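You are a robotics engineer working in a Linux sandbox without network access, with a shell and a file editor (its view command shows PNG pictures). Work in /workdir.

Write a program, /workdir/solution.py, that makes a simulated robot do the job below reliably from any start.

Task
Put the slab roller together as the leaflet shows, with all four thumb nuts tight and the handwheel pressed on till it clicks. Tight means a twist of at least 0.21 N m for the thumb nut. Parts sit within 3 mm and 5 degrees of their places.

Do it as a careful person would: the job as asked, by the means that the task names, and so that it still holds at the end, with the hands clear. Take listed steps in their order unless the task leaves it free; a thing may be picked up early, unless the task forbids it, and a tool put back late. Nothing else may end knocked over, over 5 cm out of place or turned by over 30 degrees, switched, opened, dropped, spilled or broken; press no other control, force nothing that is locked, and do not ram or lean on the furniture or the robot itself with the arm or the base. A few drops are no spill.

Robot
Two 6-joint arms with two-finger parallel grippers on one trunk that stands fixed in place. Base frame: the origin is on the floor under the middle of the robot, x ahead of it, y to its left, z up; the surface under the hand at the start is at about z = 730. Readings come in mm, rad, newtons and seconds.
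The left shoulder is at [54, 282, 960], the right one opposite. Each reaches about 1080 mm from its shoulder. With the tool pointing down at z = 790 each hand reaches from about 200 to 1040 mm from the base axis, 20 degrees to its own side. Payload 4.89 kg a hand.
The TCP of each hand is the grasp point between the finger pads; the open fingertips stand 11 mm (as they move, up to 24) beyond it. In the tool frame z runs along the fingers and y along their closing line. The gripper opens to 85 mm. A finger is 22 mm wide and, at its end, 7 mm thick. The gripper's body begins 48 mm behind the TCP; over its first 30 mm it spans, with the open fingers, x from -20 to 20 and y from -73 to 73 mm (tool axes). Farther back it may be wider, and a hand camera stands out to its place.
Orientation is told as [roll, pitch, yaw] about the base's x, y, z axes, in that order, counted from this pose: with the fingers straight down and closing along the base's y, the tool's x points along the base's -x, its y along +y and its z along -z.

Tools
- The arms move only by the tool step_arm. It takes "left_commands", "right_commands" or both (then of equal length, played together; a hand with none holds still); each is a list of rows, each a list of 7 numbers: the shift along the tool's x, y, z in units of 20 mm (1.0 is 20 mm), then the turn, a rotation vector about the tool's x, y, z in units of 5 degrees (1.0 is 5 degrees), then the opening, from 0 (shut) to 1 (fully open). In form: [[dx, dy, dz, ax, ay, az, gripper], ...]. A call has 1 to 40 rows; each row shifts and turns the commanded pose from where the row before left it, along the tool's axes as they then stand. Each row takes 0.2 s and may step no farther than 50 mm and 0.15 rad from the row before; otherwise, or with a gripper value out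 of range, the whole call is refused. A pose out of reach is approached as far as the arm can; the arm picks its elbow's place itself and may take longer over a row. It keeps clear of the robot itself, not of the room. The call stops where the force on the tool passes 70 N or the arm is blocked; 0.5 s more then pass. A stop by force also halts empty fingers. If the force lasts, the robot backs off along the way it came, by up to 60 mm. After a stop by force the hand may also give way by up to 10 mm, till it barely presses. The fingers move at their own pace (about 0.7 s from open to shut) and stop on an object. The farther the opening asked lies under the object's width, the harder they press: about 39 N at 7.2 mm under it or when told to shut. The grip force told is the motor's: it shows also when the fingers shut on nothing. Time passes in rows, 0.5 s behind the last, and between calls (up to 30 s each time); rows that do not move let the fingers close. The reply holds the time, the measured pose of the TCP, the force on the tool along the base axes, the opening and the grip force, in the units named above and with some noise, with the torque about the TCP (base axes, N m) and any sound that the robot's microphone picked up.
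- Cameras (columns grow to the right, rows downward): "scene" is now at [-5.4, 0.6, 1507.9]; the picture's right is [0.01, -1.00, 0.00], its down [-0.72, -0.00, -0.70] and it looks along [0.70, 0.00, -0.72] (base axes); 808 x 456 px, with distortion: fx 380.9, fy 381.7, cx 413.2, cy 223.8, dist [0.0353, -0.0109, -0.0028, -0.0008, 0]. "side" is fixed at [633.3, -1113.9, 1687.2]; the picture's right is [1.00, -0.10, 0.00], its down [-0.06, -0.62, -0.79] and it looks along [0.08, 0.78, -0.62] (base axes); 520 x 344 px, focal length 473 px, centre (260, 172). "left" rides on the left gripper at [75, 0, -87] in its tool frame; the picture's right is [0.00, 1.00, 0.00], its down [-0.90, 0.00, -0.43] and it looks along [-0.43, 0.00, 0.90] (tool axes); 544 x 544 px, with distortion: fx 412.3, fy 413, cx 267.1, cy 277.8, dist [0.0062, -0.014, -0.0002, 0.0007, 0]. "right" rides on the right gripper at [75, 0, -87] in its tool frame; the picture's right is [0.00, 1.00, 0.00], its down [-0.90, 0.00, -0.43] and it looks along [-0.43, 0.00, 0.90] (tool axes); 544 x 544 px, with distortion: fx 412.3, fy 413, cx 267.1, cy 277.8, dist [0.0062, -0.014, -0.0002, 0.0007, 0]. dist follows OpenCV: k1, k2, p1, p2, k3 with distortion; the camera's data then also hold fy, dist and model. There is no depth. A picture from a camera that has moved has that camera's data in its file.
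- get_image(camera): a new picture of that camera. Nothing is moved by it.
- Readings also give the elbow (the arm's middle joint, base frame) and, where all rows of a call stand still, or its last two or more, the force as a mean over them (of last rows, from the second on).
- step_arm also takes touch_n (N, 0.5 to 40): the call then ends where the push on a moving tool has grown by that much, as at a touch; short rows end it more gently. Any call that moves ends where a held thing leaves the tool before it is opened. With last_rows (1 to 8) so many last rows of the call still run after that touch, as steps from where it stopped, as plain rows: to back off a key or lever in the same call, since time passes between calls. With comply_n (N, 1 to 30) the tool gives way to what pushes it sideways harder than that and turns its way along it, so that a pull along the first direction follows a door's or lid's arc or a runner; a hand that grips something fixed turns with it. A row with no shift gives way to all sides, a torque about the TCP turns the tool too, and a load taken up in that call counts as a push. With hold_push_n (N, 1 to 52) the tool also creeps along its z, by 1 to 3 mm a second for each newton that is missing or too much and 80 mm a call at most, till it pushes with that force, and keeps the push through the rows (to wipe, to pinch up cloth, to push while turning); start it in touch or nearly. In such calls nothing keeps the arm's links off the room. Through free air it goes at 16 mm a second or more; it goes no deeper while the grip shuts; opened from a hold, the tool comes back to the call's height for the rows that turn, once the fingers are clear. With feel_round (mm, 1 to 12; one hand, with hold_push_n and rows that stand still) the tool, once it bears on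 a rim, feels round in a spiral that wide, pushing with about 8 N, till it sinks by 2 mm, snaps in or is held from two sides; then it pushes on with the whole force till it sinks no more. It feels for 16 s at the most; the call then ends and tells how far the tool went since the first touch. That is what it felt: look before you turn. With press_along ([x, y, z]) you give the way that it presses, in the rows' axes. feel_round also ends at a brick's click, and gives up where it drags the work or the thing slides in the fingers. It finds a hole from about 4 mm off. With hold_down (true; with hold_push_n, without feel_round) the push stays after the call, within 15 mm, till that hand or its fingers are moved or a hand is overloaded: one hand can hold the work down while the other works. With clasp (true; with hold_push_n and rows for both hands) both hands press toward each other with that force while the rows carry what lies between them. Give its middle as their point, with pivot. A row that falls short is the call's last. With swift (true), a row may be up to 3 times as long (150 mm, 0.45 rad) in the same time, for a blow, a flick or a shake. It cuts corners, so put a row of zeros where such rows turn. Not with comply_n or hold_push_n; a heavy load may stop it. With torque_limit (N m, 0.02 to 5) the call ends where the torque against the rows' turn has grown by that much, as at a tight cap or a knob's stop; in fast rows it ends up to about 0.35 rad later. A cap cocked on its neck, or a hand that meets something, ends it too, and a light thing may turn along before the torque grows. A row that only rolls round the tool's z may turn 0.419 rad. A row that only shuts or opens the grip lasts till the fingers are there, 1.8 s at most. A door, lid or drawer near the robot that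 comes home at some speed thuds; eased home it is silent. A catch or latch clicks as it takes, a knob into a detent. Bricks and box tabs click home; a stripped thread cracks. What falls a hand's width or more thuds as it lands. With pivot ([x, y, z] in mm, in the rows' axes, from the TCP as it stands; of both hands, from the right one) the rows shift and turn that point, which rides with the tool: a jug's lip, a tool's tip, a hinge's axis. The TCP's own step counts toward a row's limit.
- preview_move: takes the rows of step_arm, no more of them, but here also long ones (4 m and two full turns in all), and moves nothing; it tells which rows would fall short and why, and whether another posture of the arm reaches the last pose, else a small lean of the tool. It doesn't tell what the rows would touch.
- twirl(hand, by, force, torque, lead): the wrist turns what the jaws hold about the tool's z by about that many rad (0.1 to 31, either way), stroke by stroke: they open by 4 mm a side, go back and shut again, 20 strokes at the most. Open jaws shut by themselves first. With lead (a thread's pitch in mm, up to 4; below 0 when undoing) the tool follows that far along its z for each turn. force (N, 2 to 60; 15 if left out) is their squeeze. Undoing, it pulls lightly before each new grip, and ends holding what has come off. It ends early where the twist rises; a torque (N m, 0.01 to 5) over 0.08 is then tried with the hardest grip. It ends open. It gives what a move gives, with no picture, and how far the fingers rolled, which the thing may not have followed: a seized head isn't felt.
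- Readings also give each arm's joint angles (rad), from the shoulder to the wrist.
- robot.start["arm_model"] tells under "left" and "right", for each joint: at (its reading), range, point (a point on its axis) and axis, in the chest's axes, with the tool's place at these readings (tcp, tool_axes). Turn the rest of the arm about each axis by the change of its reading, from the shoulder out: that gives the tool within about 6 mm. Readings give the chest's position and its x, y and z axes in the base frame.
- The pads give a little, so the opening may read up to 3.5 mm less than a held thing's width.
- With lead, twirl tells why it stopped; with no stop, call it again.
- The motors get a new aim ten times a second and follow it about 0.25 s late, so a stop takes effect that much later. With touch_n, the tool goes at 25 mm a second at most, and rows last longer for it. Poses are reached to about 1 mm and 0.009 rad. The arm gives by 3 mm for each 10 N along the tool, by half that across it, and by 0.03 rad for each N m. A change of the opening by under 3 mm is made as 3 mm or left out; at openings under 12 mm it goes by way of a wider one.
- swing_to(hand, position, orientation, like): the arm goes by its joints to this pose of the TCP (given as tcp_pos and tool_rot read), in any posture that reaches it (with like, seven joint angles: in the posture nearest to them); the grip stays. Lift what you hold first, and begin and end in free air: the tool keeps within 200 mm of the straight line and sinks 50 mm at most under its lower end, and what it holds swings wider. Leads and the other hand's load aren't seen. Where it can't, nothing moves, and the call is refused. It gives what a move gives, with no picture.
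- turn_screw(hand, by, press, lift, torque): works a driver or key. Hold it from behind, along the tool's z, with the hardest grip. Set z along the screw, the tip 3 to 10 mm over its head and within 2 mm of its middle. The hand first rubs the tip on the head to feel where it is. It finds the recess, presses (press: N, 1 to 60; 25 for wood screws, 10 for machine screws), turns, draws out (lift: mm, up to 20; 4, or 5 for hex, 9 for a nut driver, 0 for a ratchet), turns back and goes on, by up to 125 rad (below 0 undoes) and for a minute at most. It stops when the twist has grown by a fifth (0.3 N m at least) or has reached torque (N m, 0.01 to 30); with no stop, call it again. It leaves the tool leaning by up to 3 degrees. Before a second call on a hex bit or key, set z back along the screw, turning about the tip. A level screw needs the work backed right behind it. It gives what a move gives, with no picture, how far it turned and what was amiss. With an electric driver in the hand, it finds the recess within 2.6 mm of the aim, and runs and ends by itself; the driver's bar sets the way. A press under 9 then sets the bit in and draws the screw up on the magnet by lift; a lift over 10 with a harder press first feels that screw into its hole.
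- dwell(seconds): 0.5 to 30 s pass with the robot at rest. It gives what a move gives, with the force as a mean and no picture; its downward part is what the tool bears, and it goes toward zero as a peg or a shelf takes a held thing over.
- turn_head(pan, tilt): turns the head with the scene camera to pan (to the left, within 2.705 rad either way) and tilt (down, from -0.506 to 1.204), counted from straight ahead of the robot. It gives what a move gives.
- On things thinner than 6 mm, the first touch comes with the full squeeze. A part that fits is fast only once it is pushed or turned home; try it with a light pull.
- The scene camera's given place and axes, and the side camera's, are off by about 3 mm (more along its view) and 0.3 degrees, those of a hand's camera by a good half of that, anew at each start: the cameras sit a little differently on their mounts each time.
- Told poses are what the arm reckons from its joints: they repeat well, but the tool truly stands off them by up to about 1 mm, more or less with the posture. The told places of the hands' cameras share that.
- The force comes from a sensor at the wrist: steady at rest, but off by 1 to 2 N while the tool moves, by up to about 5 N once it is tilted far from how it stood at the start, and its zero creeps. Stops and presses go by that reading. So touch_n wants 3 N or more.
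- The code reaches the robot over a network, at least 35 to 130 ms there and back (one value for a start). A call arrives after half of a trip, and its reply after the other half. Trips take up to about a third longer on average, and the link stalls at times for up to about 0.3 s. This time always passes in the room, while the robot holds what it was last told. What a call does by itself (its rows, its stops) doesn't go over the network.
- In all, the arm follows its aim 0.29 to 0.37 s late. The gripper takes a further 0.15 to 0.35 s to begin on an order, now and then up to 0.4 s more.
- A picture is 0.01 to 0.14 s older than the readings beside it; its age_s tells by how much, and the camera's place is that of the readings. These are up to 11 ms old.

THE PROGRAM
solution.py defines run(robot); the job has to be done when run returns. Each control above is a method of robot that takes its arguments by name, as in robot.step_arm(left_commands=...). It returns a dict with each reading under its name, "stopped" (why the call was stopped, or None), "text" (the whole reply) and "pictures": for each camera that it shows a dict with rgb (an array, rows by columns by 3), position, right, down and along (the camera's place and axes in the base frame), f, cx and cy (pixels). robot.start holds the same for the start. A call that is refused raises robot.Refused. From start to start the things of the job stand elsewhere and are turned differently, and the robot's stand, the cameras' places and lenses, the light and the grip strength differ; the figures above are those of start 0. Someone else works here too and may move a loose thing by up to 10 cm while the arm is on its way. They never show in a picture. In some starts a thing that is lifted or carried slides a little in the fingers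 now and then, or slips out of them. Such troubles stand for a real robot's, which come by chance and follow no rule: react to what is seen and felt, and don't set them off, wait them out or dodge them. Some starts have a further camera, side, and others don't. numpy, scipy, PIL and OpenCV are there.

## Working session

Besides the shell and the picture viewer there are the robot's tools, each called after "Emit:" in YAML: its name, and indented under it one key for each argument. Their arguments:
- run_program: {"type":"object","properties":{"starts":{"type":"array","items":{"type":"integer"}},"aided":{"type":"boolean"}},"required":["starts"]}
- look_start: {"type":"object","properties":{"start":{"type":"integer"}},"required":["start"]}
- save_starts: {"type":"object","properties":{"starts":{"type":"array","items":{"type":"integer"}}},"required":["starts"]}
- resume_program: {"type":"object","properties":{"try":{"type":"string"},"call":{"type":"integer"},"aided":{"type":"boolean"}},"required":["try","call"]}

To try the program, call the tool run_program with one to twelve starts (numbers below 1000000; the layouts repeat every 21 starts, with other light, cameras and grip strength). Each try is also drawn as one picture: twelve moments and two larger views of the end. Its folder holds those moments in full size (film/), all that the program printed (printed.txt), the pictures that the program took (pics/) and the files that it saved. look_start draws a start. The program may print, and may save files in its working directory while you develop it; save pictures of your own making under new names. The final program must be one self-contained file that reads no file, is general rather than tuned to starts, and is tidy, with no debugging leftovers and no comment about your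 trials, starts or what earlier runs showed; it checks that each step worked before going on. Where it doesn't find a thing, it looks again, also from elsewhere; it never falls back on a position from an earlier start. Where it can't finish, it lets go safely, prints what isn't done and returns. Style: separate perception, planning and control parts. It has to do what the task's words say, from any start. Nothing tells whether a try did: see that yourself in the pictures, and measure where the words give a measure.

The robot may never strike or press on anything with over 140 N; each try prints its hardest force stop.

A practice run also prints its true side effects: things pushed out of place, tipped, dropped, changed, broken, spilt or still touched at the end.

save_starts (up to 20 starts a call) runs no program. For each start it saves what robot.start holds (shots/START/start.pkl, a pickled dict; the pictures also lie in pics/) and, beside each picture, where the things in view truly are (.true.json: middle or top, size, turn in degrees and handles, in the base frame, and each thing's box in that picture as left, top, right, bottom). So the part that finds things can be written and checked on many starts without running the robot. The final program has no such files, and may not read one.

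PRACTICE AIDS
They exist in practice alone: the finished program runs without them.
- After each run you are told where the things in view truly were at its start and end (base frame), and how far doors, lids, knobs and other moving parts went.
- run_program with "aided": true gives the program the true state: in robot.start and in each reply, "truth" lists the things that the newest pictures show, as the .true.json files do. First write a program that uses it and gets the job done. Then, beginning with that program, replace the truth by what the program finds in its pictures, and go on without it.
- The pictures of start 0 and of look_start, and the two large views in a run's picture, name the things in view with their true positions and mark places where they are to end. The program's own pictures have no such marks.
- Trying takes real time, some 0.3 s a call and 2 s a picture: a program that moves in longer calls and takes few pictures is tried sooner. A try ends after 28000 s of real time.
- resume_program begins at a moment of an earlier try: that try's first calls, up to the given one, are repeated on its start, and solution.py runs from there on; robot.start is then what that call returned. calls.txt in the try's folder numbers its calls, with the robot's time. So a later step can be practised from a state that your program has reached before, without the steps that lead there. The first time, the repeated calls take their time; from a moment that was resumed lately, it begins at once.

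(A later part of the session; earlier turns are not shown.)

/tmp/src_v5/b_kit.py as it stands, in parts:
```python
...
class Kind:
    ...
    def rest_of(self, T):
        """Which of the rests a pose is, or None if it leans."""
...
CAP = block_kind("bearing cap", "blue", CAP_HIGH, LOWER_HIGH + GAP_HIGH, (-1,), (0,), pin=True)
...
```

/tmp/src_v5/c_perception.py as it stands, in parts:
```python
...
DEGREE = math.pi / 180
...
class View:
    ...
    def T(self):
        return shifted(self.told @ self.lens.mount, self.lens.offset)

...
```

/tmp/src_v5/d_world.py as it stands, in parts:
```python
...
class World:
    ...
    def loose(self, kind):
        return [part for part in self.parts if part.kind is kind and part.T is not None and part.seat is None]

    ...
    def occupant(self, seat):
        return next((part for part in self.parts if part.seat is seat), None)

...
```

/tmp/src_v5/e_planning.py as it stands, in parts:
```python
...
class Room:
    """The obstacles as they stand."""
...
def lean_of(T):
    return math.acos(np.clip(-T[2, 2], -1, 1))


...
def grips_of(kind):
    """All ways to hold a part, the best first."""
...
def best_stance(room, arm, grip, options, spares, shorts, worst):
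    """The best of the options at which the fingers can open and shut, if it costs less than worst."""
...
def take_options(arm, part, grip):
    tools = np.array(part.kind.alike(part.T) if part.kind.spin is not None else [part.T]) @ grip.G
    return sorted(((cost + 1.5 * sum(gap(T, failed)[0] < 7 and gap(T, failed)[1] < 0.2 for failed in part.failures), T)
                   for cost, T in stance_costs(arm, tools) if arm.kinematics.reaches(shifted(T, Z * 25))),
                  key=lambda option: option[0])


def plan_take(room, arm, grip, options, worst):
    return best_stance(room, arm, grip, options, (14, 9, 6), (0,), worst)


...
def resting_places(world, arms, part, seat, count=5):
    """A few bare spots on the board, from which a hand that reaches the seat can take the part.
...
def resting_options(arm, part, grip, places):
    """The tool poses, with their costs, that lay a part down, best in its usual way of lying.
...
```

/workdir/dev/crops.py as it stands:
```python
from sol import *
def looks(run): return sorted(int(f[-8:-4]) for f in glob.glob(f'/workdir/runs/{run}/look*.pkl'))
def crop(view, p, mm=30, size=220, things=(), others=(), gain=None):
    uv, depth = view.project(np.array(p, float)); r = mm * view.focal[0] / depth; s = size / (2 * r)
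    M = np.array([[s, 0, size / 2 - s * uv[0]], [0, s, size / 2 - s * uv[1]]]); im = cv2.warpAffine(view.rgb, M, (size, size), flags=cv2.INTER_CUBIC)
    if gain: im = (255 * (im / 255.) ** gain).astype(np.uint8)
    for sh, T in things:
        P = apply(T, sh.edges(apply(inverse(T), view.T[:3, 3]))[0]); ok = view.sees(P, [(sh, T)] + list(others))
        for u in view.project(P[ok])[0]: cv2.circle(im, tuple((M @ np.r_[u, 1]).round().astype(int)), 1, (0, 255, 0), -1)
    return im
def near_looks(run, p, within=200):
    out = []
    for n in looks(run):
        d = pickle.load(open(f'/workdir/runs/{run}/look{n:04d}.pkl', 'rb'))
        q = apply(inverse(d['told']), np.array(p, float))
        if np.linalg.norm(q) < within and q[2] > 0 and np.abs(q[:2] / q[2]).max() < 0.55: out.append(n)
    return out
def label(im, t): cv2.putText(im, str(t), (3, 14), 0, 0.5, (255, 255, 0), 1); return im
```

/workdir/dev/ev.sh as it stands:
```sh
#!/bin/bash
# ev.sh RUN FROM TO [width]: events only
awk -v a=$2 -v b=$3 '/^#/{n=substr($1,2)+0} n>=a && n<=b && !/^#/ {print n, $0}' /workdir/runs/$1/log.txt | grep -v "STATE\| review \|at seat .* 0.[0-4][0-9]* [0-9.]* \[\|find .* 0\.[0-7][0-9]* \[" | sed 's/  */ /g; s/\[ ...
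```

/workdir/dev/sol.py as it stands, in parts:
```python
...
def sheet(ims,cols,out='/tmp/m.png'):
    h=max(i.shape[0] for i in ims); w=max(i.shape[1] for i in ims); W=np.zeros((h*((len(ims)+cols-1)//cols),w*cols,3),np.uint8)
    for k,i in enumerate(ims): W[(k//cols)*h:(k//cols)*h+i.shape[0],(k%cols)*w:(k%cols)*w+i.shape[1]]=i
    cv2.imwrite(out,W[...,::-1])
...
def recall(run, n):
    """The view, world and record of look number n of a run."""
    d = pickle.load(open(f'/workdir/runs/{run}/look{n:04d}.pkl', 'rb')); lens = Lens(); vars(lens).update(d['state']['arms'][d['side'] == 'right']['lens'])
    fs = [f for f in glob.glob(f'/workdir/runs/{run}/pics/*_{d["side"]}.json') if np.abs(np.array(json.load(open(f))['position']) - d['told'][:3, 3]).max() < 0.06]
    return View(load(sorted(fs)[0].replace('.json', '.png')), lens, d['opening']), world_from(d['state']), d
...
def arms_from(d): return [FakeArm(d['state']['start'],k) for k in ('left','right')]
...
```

Emit:
run_program:
  starts: [102,103,106,115,117,120]
  aided: true

```text
start 102: the program ran to its end; ended at 717 s after 291 calls; force stops 0; side effects: none; picture: runs/016_start102/film.png
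truly, at the start (base frame, mm): lower bearing block middle [598.0, 173.0, 758.0], turned -90.0 degrees; lower bearing block middle [733.0, 173.0, 758.0], turned -90.0 degrees; gap block middle [598.0, 226.0, 767.0], turned -90.0 degrees; gap block middle [733.0, 226.0, 767.0], turned -90.0 degrees; bearing cap middle [534.0, 67.0, 767.0], turned 1.0 degrees; bearing cap middle [733.0, 279.0, 767.0], turned -90.0 degrees; plain roller middle [559.0, -247.0, 764.0], turned 180.0 degrees; driven roller middle [634.0, -268.0, 764.0], turned 180.0 degrees; feed roller middle [564.0, 387.0, 755.0], turned 180.0 degrees; feed roller middle [626.0, 387.0, 755.0], turned 180.0 degrees; feed roller middle [688.0, 387.0, 755.0], turned 180.0 degrees; feed roller middle [750.0, 387.0, 755.0], turned 180.0 degrees; guard bar middle [698.0, -236.0, 748.0], turned -98.0 degrees; thumb nut middle [888.0, 42.0, 738.0], turned -54.0 degrees; thumb nut middle [880.0, -224.0, 738.0], turned -52.0 degrees; thumb nut middle [880.0, -65.0, 738.0], turned 24.0 degrees
truly, at the end (base frame, mm): lower bearing block middle [708.0, -80.0, 772.0], turned -90.0 degrees; lower bearing block middle [708.0, 105.0, 772.0], turned 90.0 degrees; gap block middle [708.0, 105.0, 813.0], turned -90.0 degrees; gap block middle [709.0, -79.0, 813.0], turned 90.0 degrees; bearing cap middle [708.0, -79.0, 864.0], turned 90.0 degrees; bearing cap middle [708.0, 105.0, 864.0], turned 90.0 degrees; plain roller middle [709.0, 12.0, 787.0], turned -180.0 degrees; driven roller middle [708.0, -8.0, 838.0], turned -180.0 degrees; feed roller middle [564.0, 387.0, 755.0], turned 180.0 degrees; feed roller middle [626.0, 387.0, 755.0], turned 180.0 degrees; feed roller middle [688.0, 387.0, 755.0], turned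 180.0 degrees; feed roller middle [750.0, 387.0, 755.0], turned 180.0 degrees; guard bar middle [698.0, -236.0, 748.0], turned -97.0 degrees; thumb nut middle [898.0, 78.0, 738.0], turned -51.0 degrees; thumb nut middle [880.0, -224.0, 738.0], turned -52.0 degrees; thumb nut middle [880.0, -65.0, 738.0], turned 24.0 degrees
DROP lower bearing block [-47.  16. 202.]
Trying again: the lower bearing block has left the fingers
DROP gap block [-56.  60. 214.]
Trying again: the gap block has left the fingers
DROP bearing cap [-47. -53. 210.]
Trying again: the bearing cap has left the fingers
DROP bearing cap [ -2. -91. 204.]
Trying again: the bearing cap has left the fingers
Done: the slab roller is together.

start 103: the program ran to its end; ended at 1586 s after 542 calls; force stops 0; side effects: none; picture: runs/016_start103/film.png
truly, at the start (base frame, mm): lower bearing block middle [415.0, 135.0, 758.0], turned -8.0 degrees; lower bearing block middle [633.0, 173.0, 758.0], turned -90.0 degrees; gap block middle [513.0, 199.0, 767.0], turned 159.0 degrees; gap block middle [633.0, 226.0, 767.0], turned -90.0 degrees; bearing cap middle [498.0, 279.0, 767.0], turned -90.0 degrees; bearing cap middle [741.0, 361.0, 767.0], turned -153.0 degrees; plain roller middle [459.0, -247.0, 764.0], turned 180.0 degrees; driven roller middle [534.0, -267.0, 764.0], turned 180.0 degrees; feed roller middle [464.0, 387.0, 755.0], turned 180.0 degrees; feed roller middle [526.0, 387.0, 755.0], turned 180.0 degrees; feed roller middle [588.0, 387.0, 755.0], turned 180.0 degrees; feed roller middle [650.0, 387.0, 755.0], turned 180.0 degrees; guard bar middle [600.0, -255.0, 748.0], turned -90.0 degrees; thumb nut middle [783.0, -111.0, 738.0], turned -147.0 degrees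; thumb nut middle [697.0, -298.0, 750.0], turned -110.0 degrees; thumb nut middle [809.0, -58.0, 738.0], turned -50.0 degrees
truly, at the end (base frame, mm): lower bearing block middle [600.0, 99.0, 772.0], turned -85.0 degrees; lower bearing block middle [618.0, -84.0, 772.0], turned -84.0 degrees; gap block middle [618.0, -83.0, 813.0], turned -85.0 degrees; gap block middle [601.0, 100.0, 813.0], turned -84.0 degrees; bearing cap middle [618.0, -83.0, 864.0], turned -84.0 degrees; bearing cap middle [600.0, 100.0, 864.0], turned 95.0 degrees; plain roller middle [609.0, 7.0, 787.0], turned -175.0 degrees; driven roller middle [612.0, -11.0, 838.0], turned -175.0 degrees; feed roller middle [464.0, 387.0, 755.0], turned -180.0 degrees; feed roller middle [526.0, 387.0, 755.0], turned -180.0 degrees; feed roller middle [588.0, 387.0, 755.0], turned -180.0 degrees; feed roller middle [650.0, 387.0, 755.0], turned -180.0 degrees; guard bar middle [600.0, -255.0, 748.0], turned -90.0 degrees; thumb nut middle [783.0, -111.0, 738.0], turned -147.0 degrees; thumb nut middle [697.0, -298.0, 750.0], turned -110.0 degrees; thumb nut middle [809.0, -58.0, 738.0], turned -50.0 degrees
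DROP lower bearing block [ -0. -93. 188.]
Trying again: the lower bearing block has left the fingers
Trying again: the lower bearing block is not in its seat
Trying again: the lower bearing block cannot be taken that way
Trying again: the lower bearing block is not where it was
DROP gap block [  8. -93. 207.]
Trying again: the gap block has left the fingers
Trying again: the gap block is not where it was
Trying again: the gap block is not where it was
Trying again: the gap block is not where it was
Trying again: the gap block is not where it was
Trying again: the gap block is not where it was
Trying again: the gap block is not where it was
Trying again: the gap block is not where it was
DROP gap block [ 14.  76. 216.]
Trying again: the gap block has left the fingers
Trying again: the gap block does not go in
DROP bearing cap [101. 296. 211.]
Trying again: the bearing cap has left the fingers
Trying again: the bearing cap has left the fingers
Done: the slab roller is together.

start 106: the program ran to its end; ended at 748 s after 327 calls; force stops 0; side effects: none; picture: runs/016_start106/film.png
truly, at the start (base frame, mm): lower bearing block middle [518.0, 208.0, 758.0], turned 82.0 degrees; lower bearing block middle [683.0, 223.0, 758.0], turned -90.0 degrees; gap block middle [490.0, 37.0, 767.0], turned 176.0 degrees; gap block middle [661.0, 273.0, 767.0], turned 72.0 degrees; bearing cap middle [464.0, 294.0, 767.0], turned -170.0 degrees; bearing cap middle [683.0, 329.0, 767.0], turned -90.0 degrees; plain roller middle [509.0, -197.0, 764.0], turned 180.0 degrees; driven roller middle [584.0, -218.0, 764.0], turned 180.0 degrees; feed roller middle [514.0, 437.0, 755.0], turned 180.0 degrees; feed roller middle [576.0, 437.0, 755.0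], turned 180.0 degrees; feed roller middle [638.0, 437.0, 755.0], turned 180.0 degrees; feed roller middle [700.0, 437.0, 755.0], turned 180.0 degrees; guard bar middle [650.0, -205.0, 748.0], turned -90.0 degrees; thumb nut middle [860.0, -22.0, 738.0], turned 121.0 degrees; thumb nut middle [773.0, -250.0, 750.0], turned 50.0 degrees; thumb nut middle [824.0, -115.0, 741.0], turned 134.0 degrees
truly, at the end (base frame, mm): lower bearing block middle [659.0, -30.0, 772.0], turned 90.0 degrees; lower bearing block middle [658.0, 155.0, 772.0], turned -90.0 degrees; gap block middle [659.0, -29.0, 813.0], turned 90.0 degrees; gap block middle [658.0, 155.0, 813.0], turned 90.0 degrees; bearing cap middle [658.0, 155.0, 864.0], turned -90.0 degrees; bearing cap middle [658.0, -30.0, 864.0], turned 90.0 degrees; plain roller middle [658.0, 64.0, 788.0], turned 0.0 degrees; driven roller middle [658.0, 43.0, 838.0], turned -180.0 degrees; feed roller middle [514.0, 437.0, 755.0], turned 180.0 degrees; feed roller middle [575.0, 447.0, 755.0], turned -180.0 degrees; feed roller middle [638.0, 437.0, 755.0], turned -180.0 degrees; feed roller middle [700.0, 437.0, 755.0], turned 180.0 degrees; guard bar middle [650.0, -205.0, 748.0], turned -90.0 degrees; thumb nut middle [860.0, -22.0, 738.0], turned 121.0 degrees; thumb nut middle [773.0, -250.0, 750.0], turned 50.0 degrees; thumb nut middle [824.0, -115.0, 741.0], turned 134.0 degrees
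DROP bearing cap [  1. -92. 210.]
Trying again: the bearing cap has left the fingers
DROP bearing cap [ 25. 266. 195.]
Trying again: the bearing cap has left the fingers
Trying again: the bearing cap has left the fingers
Trying again: a move was stopped (stopped in row 2 (right hand): the force on the tool changed by as much as was asked; the commanded pose now lies on the row's line, as far along as the tool got)
Trying again: the fingers missed the bearing cap
Trying again: the fingers met something
Trying again: the fingers met something
Done: the slab roller is together.

start 115: the program ran to its end; ended at 1062 s after 280 calls; force stops 0; side effects: none; picture: runs/016_start115/film.png
truly, at the start (base frame, mm): lower bearing block middle [474.0, 36.0, 758.0], turned -34.0 degrees; lower bearing block middle [683.0, 73.0, 758.0], turned -90.0 degrees; gap block middle [469.0, -86.0, 767.0], turned -27.0 degrees; gap block middle [613.0, 141.0, 767.0], turned -88.0 degrees; bearing cap middle [548.0, 179.0, 767.0], turned -90.0 degrees; bearing cap middle [760.0, 256.0, 767.0], turned -159.0 degrees; plain roller middle [509.0, -347.0, 764.0], turned 180.0 degrees; driven roller middle [584.0, -367.0, 764.0], turned 180.0 degrees; feed roller middle [514.0, 287.0, 755.0], turned 180.0 degrees; feed roller middle [576.0, 287.0, 755.0], turned 180.0 degrees; feed roller middle [638.0, 287.0, 755.0], turned 180.0 degrees; feed roller middle [700.0, 287.0, 755.0], turned 180.0 degrees; guard bar middle [650.0, -355.0, 748.0], turned -90.0 degrees; thumb nut middle [823.0, 5.0, 742.0], turned 74.0 degrees; thumb nut middle [717.0, -381.0, 750.0], turned 75.0 degrees; thumb nut middle [810.0, -234.0, 750.0], turned -33.0 degrees
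truly, at the end (base frame, mm): lower bearing block middle [658.0, -179.0, 772.0], turned -90.0 degrees; lower bearing block middle [658.0, 5.0, 772.0], turned 90.0 degrees; gap block middle [658.0, -179.0, 813.0], turned 90.0 degrees; gap block middle [658.0, 5.0, 813.0], turned -90.0 degrees; bearing cap middle [658.0, -179.0, 864.0], turned -90.0 degrees; bearing cap middle [841.0, -5.0, 752.0], turned -5.0 degrees; plain roller middle [658.0, -87.0, 788.0], turned 0.0 degrees; driven roller middle [657.0, -108.0, 839.0], turned 0.0 degrees; feed roller middle [514.0, 287.0, 755.0], turned 180.0 degrees; feed roller middle [576.0, 287.0, 755.0], turned 180.0 degrees; feed roller middle [638.0, 287.0, 755.0], turned 180.0 degrees; feed roller middle [700.0, 287.0, 755.0], turned 180.0 degrees; guard bar middle [650.0, -355.0, 748.0], turned -90.0 degrees; thumb nut middle [824.0, 14.0, 741.0], turned 65.0 degrees; thumb nut middle [717.0, -381.0, 750.0], turned 75.0 degrees; thumb nut middle [810.0, -234.0, 750.0], turned -32.0 degrees
DROP bearing cap [-24. -13. 211.]
Trying again: the bearing cap has left the fingers
DROP bearing cap [ -0. -92. 203.]
Trying again: the bearing cap has left the fingers
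Trying again: the bearing cap is not where it was
Trying again: no hand can take the bearing cap
Trying again: no hand can take the bearing cap
Trying again: no hand can take the bearing cap
Trying again: no hand can take the bearing cap
Trying again: no hand can take the bearing cap
Trying again: no hand can take the bearing cap
Trying again: no hand can take the bearing cap
Trying again: no hand can take the bearing cap
Trying again: no hand can take the bearing cap
Trying again: no hand can take the bearing cap
Trying again: no hand can take the bearing cap
Trying again: no hand can take the bearing cap
Trying again: no hand can take the bearing cap
Trying again: no hand can take the bearing cap
Stopped: the bearing cap could not be fitted. Not done: bearing cap

start 117: the program ran to its end; ended at 558 s after 254 calls; force stops 0; side effects: none; picture: runs/016_start117/film.png
truly, at the start (base frame, mm): lower bearing block middle [711.0, 261.0, 758.0], turned 93.0 degrees; lower bearing block middle [825.0, 193.0, 758.0], turned -148.0 degrees; gap block middle [614.0, 241.0, 767.0], turned 6.0 degrees; gap block middle [923.0, 415.0, 767.0], turned -136.0 degrees; bearing cap middle [696.0, 212.0, 767.0], turned 90.0 degrees; bearing cap middle [833.0, 279.0, 767.0], turned -90.0 degrees; plain roller middle [659.0, -247.0, 764.0], turned 180.0 degrees; driven roller middle [734.0, -267.0, 764.0], turned 180.0 degrees; feed roller middle [664.0, 387.0, 755.0], turned 180.0 degrees; feed roller middle [726.0, 387.0, 755.0], turned 180.0 degrees; feed roller middle [788.0, 387.0, 755.0], turned 180.0 degrees; feed roller middle [850.0, 387.0, 755.0], turned 180.0 degrees; guard bar middle [800.0, -255.0, 748.0], turned -90.0 degrees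; thumb nut middle [1005.0, 81.0, 738.0], turned -125.0 degrees; thumb nut middle [923.0, -293.0, 750.0], turned 127.0 degrees; thumb nut middle [993.0, -170.0, 738.0], turned 55.0 degrees
truly, at the end (base frame, mm): lower bearing block middle [807.0, -79.0, 772.0], turned 90.0 degrees; lower bearing block middle [807.0, 104.0, 772.0], turned -90.0 degrees; gap block middle [808.0, -80.0, 813.0], turned -90.0 degrees; gap block middle [808.0, 105.0, 813.0], turned -90.0 degrees; bearing cap middle [809.0, -80.0, 864.0], turned -90.0 degrees; bearing cap middle [995.0, 0.0, 741.0], turned -163.0 degrees; plain roller middle [808.0, 13.0, 787.0], turned -180.0 degrees; driven roller middle [808.0, -7.0, 838.0], turned -180.0 degrees; feed roller middle [664.0, 387.0, 755.0], turned -180.0 degrees; feed roller middle [726.0, 387.0, 755.0], turned -180.0 degrees; feed roller middle [788.0, 387.0, 755.0], turned 180.0 degrees; feed roller middle [850.0, 387.0, 755.0], turned 180.0 degrees; guard bar middle [800.0, -255.0, 748.0], turned -90.0 degrees; thumb nut middle [1005.0, 81.0, 738.0], turned -125.0 degrees; thumb nut middle [923.0, -293.0, 750.0], turned 127.0 degrees; thumb nut middle [993.0, -170.0, 738.0], turned 55.0 degrees
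DROP bearing cap [ 15. -79. 210.]
Trying again: the bearing cap has left the fingers
DROP bearing cap [-15. -91. 210.]
Trying again: the bearing cap has left the fingers
Trying again: no hand can take the bearing cap
Trying again: no hand can take the bearing cap
Trying again: no hand can take the bearing cap
Trying again: no hand can take the bearing cap
Trying again: no hand can take the bearing cap
Trying again: no hand can take the bearing cap
Trying again: no hand can take the bearing cap
Trying again: no hand can take the bearing cap
Trying again: no hand can take the bearing cap
Trying again: no hand can take the bearing cap
Trying again: no hand can take the bearing cap
Trying again: no hand can take the bearing cap
Trying again: no hand can take the bearing cap
Trying again: no hand can take the bearing cap
Stopped: the bearing cap could not be fitted. Not done: bearing cap

start 120: the program ran to its end; ended at 1311 s after 338 calls; force stops 0; side effects: none; picture: runs/016_start120/film.png
truly, at the start (base frame, mm): lower bearing block middle [548.0, 73.0, 758.0], turned -90.0 degrees; lower bearing block middle [479.0, -87.0, 758.0], turned 157.0 degrees; gap block middle [548.0, 126.0, 767.0], turned -90.0 degrees; gap block middle [683.0, 126.0, 767.0], turned -90.0 degrees; bearing cap middle [612.0, 168.0, 767.0], turned -99.0 degrees; bearing cap middle [775.0, 315.0, 767.0], turned 41.0 degrees; plain roller middle [509.0, -347.0, 764.0], turned 180.0 degrees; driven roller middle [584.0, -367.0, 764.0], turned 180.0 degrees; feed roller middle [514.0, 287.0, 755.0], turned 180.0 degrees; feed roller middle [576.0, 287.0, 755.0], turned 180.0 degrees; feed roller middle [638.0, 287.0, 755.0], turned 180.0 degrees; feed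 roller middle [700.0, 287.0, 755.0], turned 180.0 degrees; guard bar middle [650.0, -355.0, 748.0], turned -90.0 degrees; thumb nut middle [802.0, -260.0, 750.0], turned 132.0 degrees; thumb nut middle [829.0, -366.0, 743.0], turned -61.0 degrees; thumb nut middle [839.0, -124.0, 738.0], turned -85.0 degrees
truly, at the end (base frame, mm): lower bearing block middle [659.0, 6.0, 772.0], turned -90.0 degrees; lower bearing block middle [658.0, -179.0, 772.0], turned -90.0 degrees; gap block middle [658.0, -179.0, 813.0], turned 90.0 degrees; gap block middle [659.0, 5.0, 813.0], turned -90.0 degrees; bearing cap middle [579.0, -88.0, 767.0], turned -19.0 degrees; bearing cap middle [658.0, -179.0, 864.0], turned 90.0 degrees; plain roller middle [659.0, -86.0, 787.0], turned 180.0 degrees; driven roller middle [659.0, -106.0, 838.0], turned 180.0 degrees; feed roller middle [514.0, 287.0, 755.0], turned 180.0 degrees; feed roller middle [576.0, 287.0, 755.0], turned 180.0 degrees; feed roller middle [638.0, 287.0, 755.0], turned 180.0 degrees; feed roller middle [700.0, 287.0, 755.0], turned 180.0 degrees; guard bar middle [650.0, -355.0, 748.0], turned -90.0 degrees; thumb nut middle [802.0, -260.0, 750.0], turned 132.0 degrees; thumb nut middle [829.0, -366.0, 743.0], turned -61.0 degrees; thumb nut middle [887.0, -124.0, 738.0], turned -38.0 degrees
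Trying again: the gap block has left the fingers
DROP bearing cap [ -3. -59. 210.]
Trying again: the bearing cap has left the fingers
Trying again: the bearing cap cannot be taken that way
Trying again: a move was stopped (stopped in row 4 (right hand): the held thing left the tool; the commanded pose is now the measured one)
Trying again: the bearing cap has left the fingers
DROP bearing cap [  0. -91. 201.]
Trying again: the bearing cap has left the fingers
Trying again: the fingers missed the bearing cap
Trying again: the fingers missed the bearing cap
Trying again: no hand can take the bearing cap
Trying again: no hand can take the bearing cap
Trying again: no hand can take the bearing cap
Trying again: no hand can take the bearing cap
Trying again: no hand can take the bearing cap
Trying again: no hand can take the bearing cap
Trying again: no hand can take the bearing cap
Trying again: no hand can take the bearing cap
Trying again: no hand can take the bearing cap
Trying again: no hand can take the bearing cap
Trying again: no hand can take the bearing cap
Trying again: no hand can take the bearing cap
Trying again: no hand can take the bearing cap
Trying again: no hand can take the bearing cap
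Stopped: the bearing cap could not be fitted. Not done: bearing cap
```

```bash
cd /workdir; for r in 115 117 120; do echo "=== $r"; grep -n "DROP" runs/016_start$r/log.txt | head; n=$(grep -B1 "DROP" runs/016_start$r/log.txt | grep '^#' | head -1 | sed 's/#\([0-9]*\).*/\1/'); dev/ev.sh 016_start$r $n $((n+125)) | grep -v " base \| find \|in hand" | head -60; done
```

```text
=== 115
209:    DROP bearing cap 9 14 [-24.16 -12.87 210.81]
313:    DROP bearing cap 13 15 [ -0.34 -92.48 202.76]
130 DROP bearing cap 9 14 [-24.16 -12.87 210.81]
132 TROUBLE the bearing cap has left the fingers
137 rummage bearing cap 0.79 2 [-69.11 -22.44 36.54] [-52.29 -12.03 10.43]
137 rummage bearing cap 0.63 2 [-78.28 46.82 53.73] [-60.35 43.96 6.58]
137 rummage bearing cap 0.51 2 [-87.12 -99.97 43.37] [-76.21 -80.05 11.93]
137 rummage bearing cap 0.84 2 [97.27 19.26 14.74] [91.71 -7.87 0. ]
137 rummage bearing cap 0.79 2 [-69.11 -22.44 36.54] [-100.29 -8.08 -0.82]
137 rummage bearing cap 0.74 2 [57.65 18.77 51.89] [87.65 52.12 7.43]
137 rummage bearing cap 0.66 2 [25.14 -59.94 135.27] [15.74 -31.96 65.65]
137 rummage bearing cap 0.71 2 [-117.83 74.65 51.81] [-92.39 87.93 5.76]
137 rummage bearing cap 0.56 2 [76.63 -59.48 49.41] [99.79 -79.87 5.28]
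137 rummage bearing cap 0.71 2 [-106.87 16.3 42.65] [-104.34 39.92 3.5 ]
151 rummage bearing cap 0.57 4 [102.76 -7.64 25.69] [81.06 3.33 0. ]
151 rummage bearing cap 0.72 2 [89.18 -35.51 80. ] [89.07 -68.66 6.96]
151 rummage bearing cap 0.7 2 [88.06 42.04 84.44] [93.05 75.34 6.58]
151 rummage bearing cap 0.48 3 [-49.95 -39.19 42.83] [-82.94 -8.69 0. ]
151 rummage bearing cap 0.43 2 [-71.29 60.95 89.07] [-86.95 71.31 7.43]
151 rummage bearing cap 0.59 2 [-74.56 -71.4 78.61] [-86.93 -76.69 7.43]
151 rummage bearing cap 0.66 2 [40.66 31.72 95.55] [49.05 47.33 18.44]
151 rummage bearing cap 0.54 2 [44.93 -42.97 136.43] [45.06 -32.67 18.86]
151 rummage bearing cap 0.36 3 [84.37 325.74 60.41] [109.02 319.34 -0.89]
151 rummage bearing cap 0.58 4 [75.45 -102.98 70.19] [93.07 -108.66 -4.94]
151 PLAN bearing cap seat left c2.9 g0.5 w22.0 take 0.0 l0 o14 put 1.3 l0 s0 from [760. 256. 760.]
155 close look bearing cap 1.52 [-0.04 -0.66 0.8 0.06 0.02 0.04]
160 DROP bearing cap 13 15 [-0.34 -92.48 202.76]
162 TROUBLE the bearing cap has left the fingers
167 at seat bearing cap 0.0 0.69 0.0 [0.31 0.86 -0.54 -2.6 0.38 0.05]
167 at seat bearing cap 21.0 0.6 0.0 [3.43 -1.58 20.28 178.13 3.54 4.45]
167 at seat bearing cap 28.0 0.64 0.0 [0.49 0.48 28.69 -179.01 1.12 0.03]
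167 rummage bearing cap 1.18 2 [-81.48 -21.11 10.45] [-120.09 -16.04 -4.94]
167 rummage bearing cap 0.6 2 [-70.99 -88.31 93.17] [-80.05 -80.02 9.92]
167 rummage bearing cap 1.18 2 [-81.47 -21.12 10.46] [-56.09 -16. 5.11]
167 rummage bearing cap 0.83 2 [95.71 -10.55 21.48] [95.92 -43.9 6.58]
167 rummage bearing cap 0.85 2 [101.44 -12.17 16.62] [83.88 20.09 0. ]
167 rummage bearing cap 0.4 2 [-85.92 23.98 79.15] [-60.13 40. 6.58]
167 rummage bearing cap 0.55 2 [7.95 -52.41 129. ] [15.93 -59.95 72.06]
167 rummage bearing cap 0.64 2 [184.31 113.81 39.63] [163.83 104.14 -4.44]
167 rummage bearing cap 0.53 2 [181.65 65.4 37.67] [207.87 44.17 -15.24]
167 rummage bearing cap 0.52 1 [-88.19 93.58 49.56] [-92.16 87.98 5.76]
167 PLAN bearing cap REST left c17.9 g1.5 w39.7 take 2.3 l30 o14 put 13.0 l60 s0 from [577. -108. 766.]
171 close look bearing cap 1.37 [0.3 -0.08 0.04 0.25 0. 0.3 ]
173 close look bearing cap 1.31 [-0.43 0.29 0.4 0.51 0.25 0.27]
184 PLAN bearing cap seat left c2.9 g1.6 w22.0 take 0.3 l4 o14 put 0.2 l0 s0 from [844. -8. 752.]
187 close look bearing cap 0.94 [0.84 13.12 -1.14 -0.29 4.7 -1.7 ]
189 close look bearing cap 0.72 [1.74 2.11 -0.54 0.07 -0. -1.92]
189 TROUBLE the bearing cap is not where it was
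194 rummage nut 0.61 2 [216.51 143.1 5.07] [181.18 146.75 -19.74]
194 rummage nut 0.43 2 [171.8 119.8 5.02] [161.16 86.76 -8.53]
194 rummage nut 0.52 2 [217.76 161.34 -26.3 ] [193.2 190.75 -26. ]
194 rummage nut 0.81 2 [221.91 97.62 -11.6 ] [213.15 66.74 -13.79]
194 rummage nut 0.57 2 [217.36 235.13 -32.15] [189.22 234.75 -26. ]
194 rummage nut 0.56 2 [215.18 250.3 -28.01] [193.23 278.75 -26. ]
194 rummage nut 0.52 2 [167.59 70.44 5.1 ] [157.14 42.76 -11.48]
194 rummage nut 0.8 2 [31.35 -39.44 79.33] [29.11 -49.19 47.29]
194 rummage nut 0.44 1 [35.9 74.54 147.91] [57.16 82.8 21.34]
194 rummage nut 0.63 1 [157.95 290.93 -4.59] [153.24 286.76 -20.35]
207 PLAN bearing cap seat right c7.5 g1.6 w22.0 take 4.0 l60 o14 put 1.1 l30 s0 from [607. 123. 791.]
210 close look bearing cap 1.49 [0.17 -0.01 0.33 0.05 -0.06 -0.29]
212 close look bearing cap 1.47 [-0.01 0.09 0.65 -0.02 -0.1 -0.27]
222 left 11.6 aside [0.3 0.06 11.57]
=== 117
227:    DROP bearing cap 23 27 [ 15.29 -78.8  209.81]
299:    DROP bearing cap 10 13 [-15.09 -90.85 210.08]
136 DROP bearing cap 23 27 [15.29 -78.8 209.81]
138 TROUBLE the bearing cap has left the fingers
143 at seat bearing cap 0.0 0.5 0.12 [0.97 -0. -1.78 -0.25 1.81 0.46]
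143 at seat bearing cap 21.0 0.52 0.02 [-1.15 -2.89 19.51 -1.33 2.51 2.92]
143 at seat bearing cap 28.0 0.51 0.04 [-1.08 1.6 27.59 -175.58 -1.38 3.27]
143 at seat bearing cap 35.0 0.63 0.09 [-0.86 -1.92 34.38 177.13 0.75 -2.13]
143 rummage bearing cap 1.15 2 [-99.72 8.64 10.42] [-128.46 -14.32 -6.59]
143 rummage bearing cap 0.77 2 [102.62 -11.94 16.18] [91.53 -38.35 7.06]
143 rummage bearing cap 0.73 2 [-91.29 16.16 59.46] [-56.46 -6.33 4.88]
143 rummage bearing cap 0.7 2 [-104.87 -90.32 46.26] [-88.47 -78.32 9.27]
143 rummage bearing cap 0.77 2 [102.62 -11.94 16.18] [87.54 21.65 -0. ]
143 rummage bearing cap 0.21 2 [-85.57 39.04 93.99] [-72.45 49.67 11.41]
143 rummage bearing cap 0.85 2 [43.12 -31.61 84.57] [19.53 -62.34 68.28]
143 rummage bearing cap 0.48 2 [67.83 62.39 74.93] [99.55 89.65 5.76]
143 rummage bearing cap 0.75 2 [75.45 -51.99 49.53] [99.53 -86.35 6.54]
143 rummage bearing cap 0.33 1 [-71.54 110.95 21.56] [-80.44 97.68 6.34]
143 PLAN bearing cap REST right c17.9 g1.5 w39.7 take 2.4 l29 o14 put 13.3 l60 s0 from [708. 21. 765.]
146 close look bearing cap 1.29 [0.14 -0.1 0.09 0.22 -0.61 0.01]
148 close look bearing cap 1.16 [0.17 -0.05 0.33 -0.11 -0.74 -0.02]
159 PLAN bearing cap seat left c3.1 g1.0 w22.0 take 0.3 l15 o14 put 0.7 l15 s0 from [833. 279. 760.]
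163 close look bearing cap 1.59 [0.17 0.01 0.26 0.31 -0.18 0.03]
168 DROP bearing cap 10 13 [-15.09 -90.85 210.08]
170 TROUBLE the bearing cap has left the fingers
175 PLAN bearing cap seat left c7.4 g1.6 w22.0 take 4.0 l60 o14 put 1.1 l30 s0 from [695. 222. 791.]
178 close look bearing cap 1.24 [0.3 -0.64 0.19 0.14 0.09 0.04]
180 close look bearing cap 1.44 [-0.36 -0.13 0.34 -0. -0.12 0.31]
194 left 42.3 aside [-0.01 -0.09 42.29]
195 left 40.9 aside [-0.11 -0.09 40.89]
197 left 0.8 aside [0.99 -0.29 0.79]
200 at seat bearing cap 0.0 0.72 0.86 [1.08 -0.97 -1.61 -1.35 -1.32 -0.08]
200 TROUBLE no hand can take the bearing cap
205 TROUBLE no hand can take the bearing cap
209 TROUBLE no hand can take the bearing cap
213 TROUBLE no hand can take the bearing cap
217 TROUBLE no hand can take the bearing cap
221 TROUBLE no hand can take the bearing cap
225 TROUBLE no hand can take the bearing cap
229 TROUBLE no hand can take the bearing cap
233 TROUBLE no hand can take the bearing cap
237 TROUBLE no hand can take the bearing cap
241 TROUBLE no hand can take the bearing cap
245 TROUBLE no hand can take the bearing cap
249 TROUBLE no hand can take the bearing cap
253 TROUBLE no hand can take the bearing cap
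254 calls 254
=== 120
260:    DROP bearing cap 21 26 [ -3.4  -59.21 209.91]
380:    DROP bearing cap 15 17 [  0.13 -91.45 201.11]
153 DROP bearing cap 21 26 [-3.4 -59.21 209.91]
155 TROUBLE the bearing cap has left the fingers
160 rummage bearing cap 1.11 2 [-78.18 4.92 12.7 ] [-55.79 -18.86 5.11]
160 rummage bearing cap 0.64 2 [-98.31 -78.06 100.94] [-79.93 -82.8 13.99]
160 rummage bearing cap 0.95 2 [99.58 -13.22 18.95] [88.24 -7.16 -0. ]
160 rummage bearing cap 1.12 2 [-78.19 4.92 12.73] [-55.66 41.14 12.61]
160 rummage bearing cap 0.71 2 [66.52 -64.77 63.92] [92.11 -67.17 6.58]
160 rummage bearing cap 0.76 2 [48.08 -27.8 71.99] [16.14 -51.01 69.49]
160 rummage bearing cap 0.89 2 [94.4 27.08 22.67] [88.36 48.84 6.96]
160 rummage bearing cap 1.11 2 [-78.18 4.92 12.7 ] [-103.79 -18.75 -1.65]
160 rummage bearing cap 0.63 2 [-111.23 58.17 68.75] [-95.56 85.23 7.95]
160 rummage bearing cap 1.11 2 [-78.18 4.92 12.7 ] [-103.68 33.25 2.1 ]
160 PLAN bearing cap REST right c18.1 g1.5 w39.7 take 4.4 l44 o14 put 11.6 l45 s0 from [581. -83. 769.]
163 close look bearing cap 1.18 [-0.41 1.83 -2.36 2.47 3.07 -0.16]
165 close look bearing cap 1.26 [-0.69 1.75 -2.05 2.52 3.36 -0.17]
165 TROUBLE the bearing cap cannot be taken that way
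165 PLAN bearing cap REST right c19.5 g1.5 w39.7 take 0.4 l0 o14 put 17.0 l0 s0 from [580. -81. 767.]
167 close look bearing cap 1.33 [0.15 0.27 -0.46 0.09 0.01 0.05]
169 close look bearing cap 1.28 [0.04 0. -0.15 -0.06 -0.07 0.03]
175 TROUBLE a move was stopped (stopped in row 4 (right hand): the held thing left the tool
176 TROUBLE the bearing cap has left the fingers
181 at seat bearing cap 0.0 0.56 0.0 [0.69 -0.02 0.73 -2.45 -0.76 -0.29]
181 at seat bearing cap 7.0 0.51 0.0 [2.9 -0.97 7.37 1.6 1.26 2.44]
181 rummage bearing cap 1.26 2 [-74.06 -3.8 11.13] [-90.85 -36.88 4.71]
181 rummage bearing cap 1.26 2 [-74.06 -3.8 11.13] [-86.73 23.11 -0. ]
181 rummage bearing cap 0.68 2 [-112.43 -76.43 93.88] [-86.95 -88.89 5.79]
181 rummage bearing cap 1.26 2 [-74.06 -3.8 11.13] [-42.83 -28.98 22.99]
181 rummage bearing cap 0.56 2 [-107.37 56.07 84.04] [-86.62 83.11 7.22]
181 rummage bearing cap 1.26 2 [-74.06 -3.8 11.12] [-38.72 31.02 30.32]
181 rummage bearing cap 0.27 1 [132.2 49.74 71.82] [141.38 82.67 -13.56]
181 rummage bearing cap 0.73 2 [-48.79 51.44 48.26] [-34.64 71.01 51.1 ]
181 rummage bearing cap 0.52 2 [70.43 -66.81 77.46] [57.1 -65.17 19.33]
181 rummage bearing cap 0.39 2 [0.93 -50.26 155.75] [5.1 -61.07 75.6 ]
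185 PLAN bearing cap seat left c2.8 g0.5 w22.0 take 0.0 l0 o14 put 1.3 l0 s0 from [775. 315. 761.]
189 close look bearing cap 1.55 [-0.62 -0.23 -0.33 0.08 0.07 0.32]
194 DROP bearing cap 15 17 [0.13 -91.45 201.11]
196 TROUBLE the bearing cap has left the fingers
201 rummage nut 0.42 2 [-28.93 -74.28 85.12] [-23.37 -106.98 42.28]
201 rummage nut 0.11 2 [155.9 -44.71 -19.8 ] [148.79 -23.31 -6.71]
201 rummage nut 0.53 1 [-240.55 -100.11 -21.5 ] [-219.35 -94.6 -23.88]
201 rummage nut 0.45 1 [-238.22 -166.5 -5.55] [-223.44 -142.59 -24.59]
201 rummage nut 0.81 2 [120.39 -59.22 56.23] [108.71 -67.23 2.2 ]
201 rummage nut 0.45 1 [-238.22 -166.5 -5.55] [-219.53 -186.6 -23.88]
201 rummage nut 0.76 1 [153.08 -285.73 2.93] [148.34 -259.31 -16.92]
201 rummage nut 0.89 2 [159.29 0.71 -7.63] [188.81 -11.39 -4.84]
201 rummage nut 0.48 2 [-42.14 -78.01 96.46] [-51.26 -50.93 22.65]
216 PLAN bearing cap REST right c6.2 g0.0 w22.0 take 1.1 l30 o14 put 4.3 l40 s0 from [848. -125. 780.]
219 close look bearing cap 1.45 [-0.17 -0.39 -1.28 0.11 -0.01 -0.18]
221 close look bearing cap 1.33 [-0.55 -0.15 -0.44 0.06 0.07 -0.16]
228 TROUBLE the fingers missed the bearing cap
234 PLAN bearing cap REST right c6.4 g0.0 w22.0 take 1.1 l30 o14 put 4.4 l40 s0 from [848. -125. 780.]
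237 close look bearing cap 1.43 [0.14 -0.01 -0.36 -0.12 0.4 0.3 ]
239 close look bearing cap 1.44 [-0.2 0.08 -0.19 -0.09 0.27 0.11]
246 TROUBLE the fingers missed the bearing cap
252 PLAN bearing cap REST right c6.6 g0.2 w22.0 take 1.1 l30 o14 put 4.3 l40 s0 from [848. -125. 780.]
255 close look bearing cap 1.32 [0.21 -0.14 -2.37 -0.01 0.46 -0.19]
257 close look bearing cap 1.3 [-0.32 0.11 -0.87 -0.15 0.25 -0.09]
268 PLAN bearing cap seat right c2.7 g0.5 w22.0 take 0.0 l0 o14 put 1.3 l0 s0 from [755. 114. 762.]
271 close look bearing cap 1.4 [-1.34 2.2 2.1 -1.38 3.11 0.57]
```

```bash
cd /workdir/dev && cat > t_stuck.py <<'E'
from crops import *
ims=[]
for run,n in [('016_start115',None),('016_start117',None),('016_start120',None)]:
    L=looks(run); R=[recall(run,k) for k in L[-2:]]; W=R[-1][1]; d=R[-1][2]; arms=arms_from(d)
    part=W.loose(CAP)[0]; print(run,part.T[:3,3].round(),part.T[:3,:3].round(2).tolist(),'rest',CAP.rest_of(part.T),'regrips',part.regrips,'fails',len(part.failures),'base',W.base[:3,3].round(),W.board)
    ims+=[label(crop(r[0],part.T[:3,3],150,400,[(CAP.shape,part.T)],[],0.7),run) for r in R]
    seat=[s for s in CAP.seats if W.occupant(s) is None][0]; room=Room(W,part)
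    for arm in arms:
        for g in grips_of(CAP):
            tk=take_options(arm,part,g)
            if tk:
                st=plan_take(room,arm,g,tk,np.inf)
                if st: 
                    ro=resting_options(arm,part,g,resting_places(W,arms,part,seat)); put=best_stance(room,arm,g,ro,(8,4),(0,2.5,5),np.inf)
                    print('  ',arm.side,g.G[:3,3].round(),g.width,'g%.1f take %.1f lean %.0f'%(g.cost,st.cost,lean_of(st.tool)/DEGREE),len(ro),None if put is None else round(put.cost,1))
sheet(ims,4)
E
python t_stuck.py | awk '{c[$1]++; if (!/^  / || n++<14) print; if(!/^  /) n=0}'
```

```text
016_start115 [847.  -6. 745.] [[0.08, -0.36, 0.93], [1.0, 0.02, -0.08], [0.01, 0.93, 0.36]] rest None regrips 0 fails 1 base [659. -87. 756.] [[-195.26 -426.93]
 [ 153.6   451.13]]
016_start117 [989.  -1. 740.] [[0.04, -0.0, 1.0], [-1.0, 0.01, 0.04], [-0.01, -1.0, -0.0]] rest 2 regrips 0 fails 0 base [808.  13. 755.] [[-194.77 -427.04]
 [ 153.45  440.  ]]
016_start120 [585. -91. 767.] [[-0.43, 0.01, -0.9], [-0.9, 0.0, 0.43], [0.01, 1.0, 0.0]] rest 2 regrips 0 fails 1 base [659. -87. 756.] [[-200.69 -427.49]
 [ 154.02  451.33]]
```

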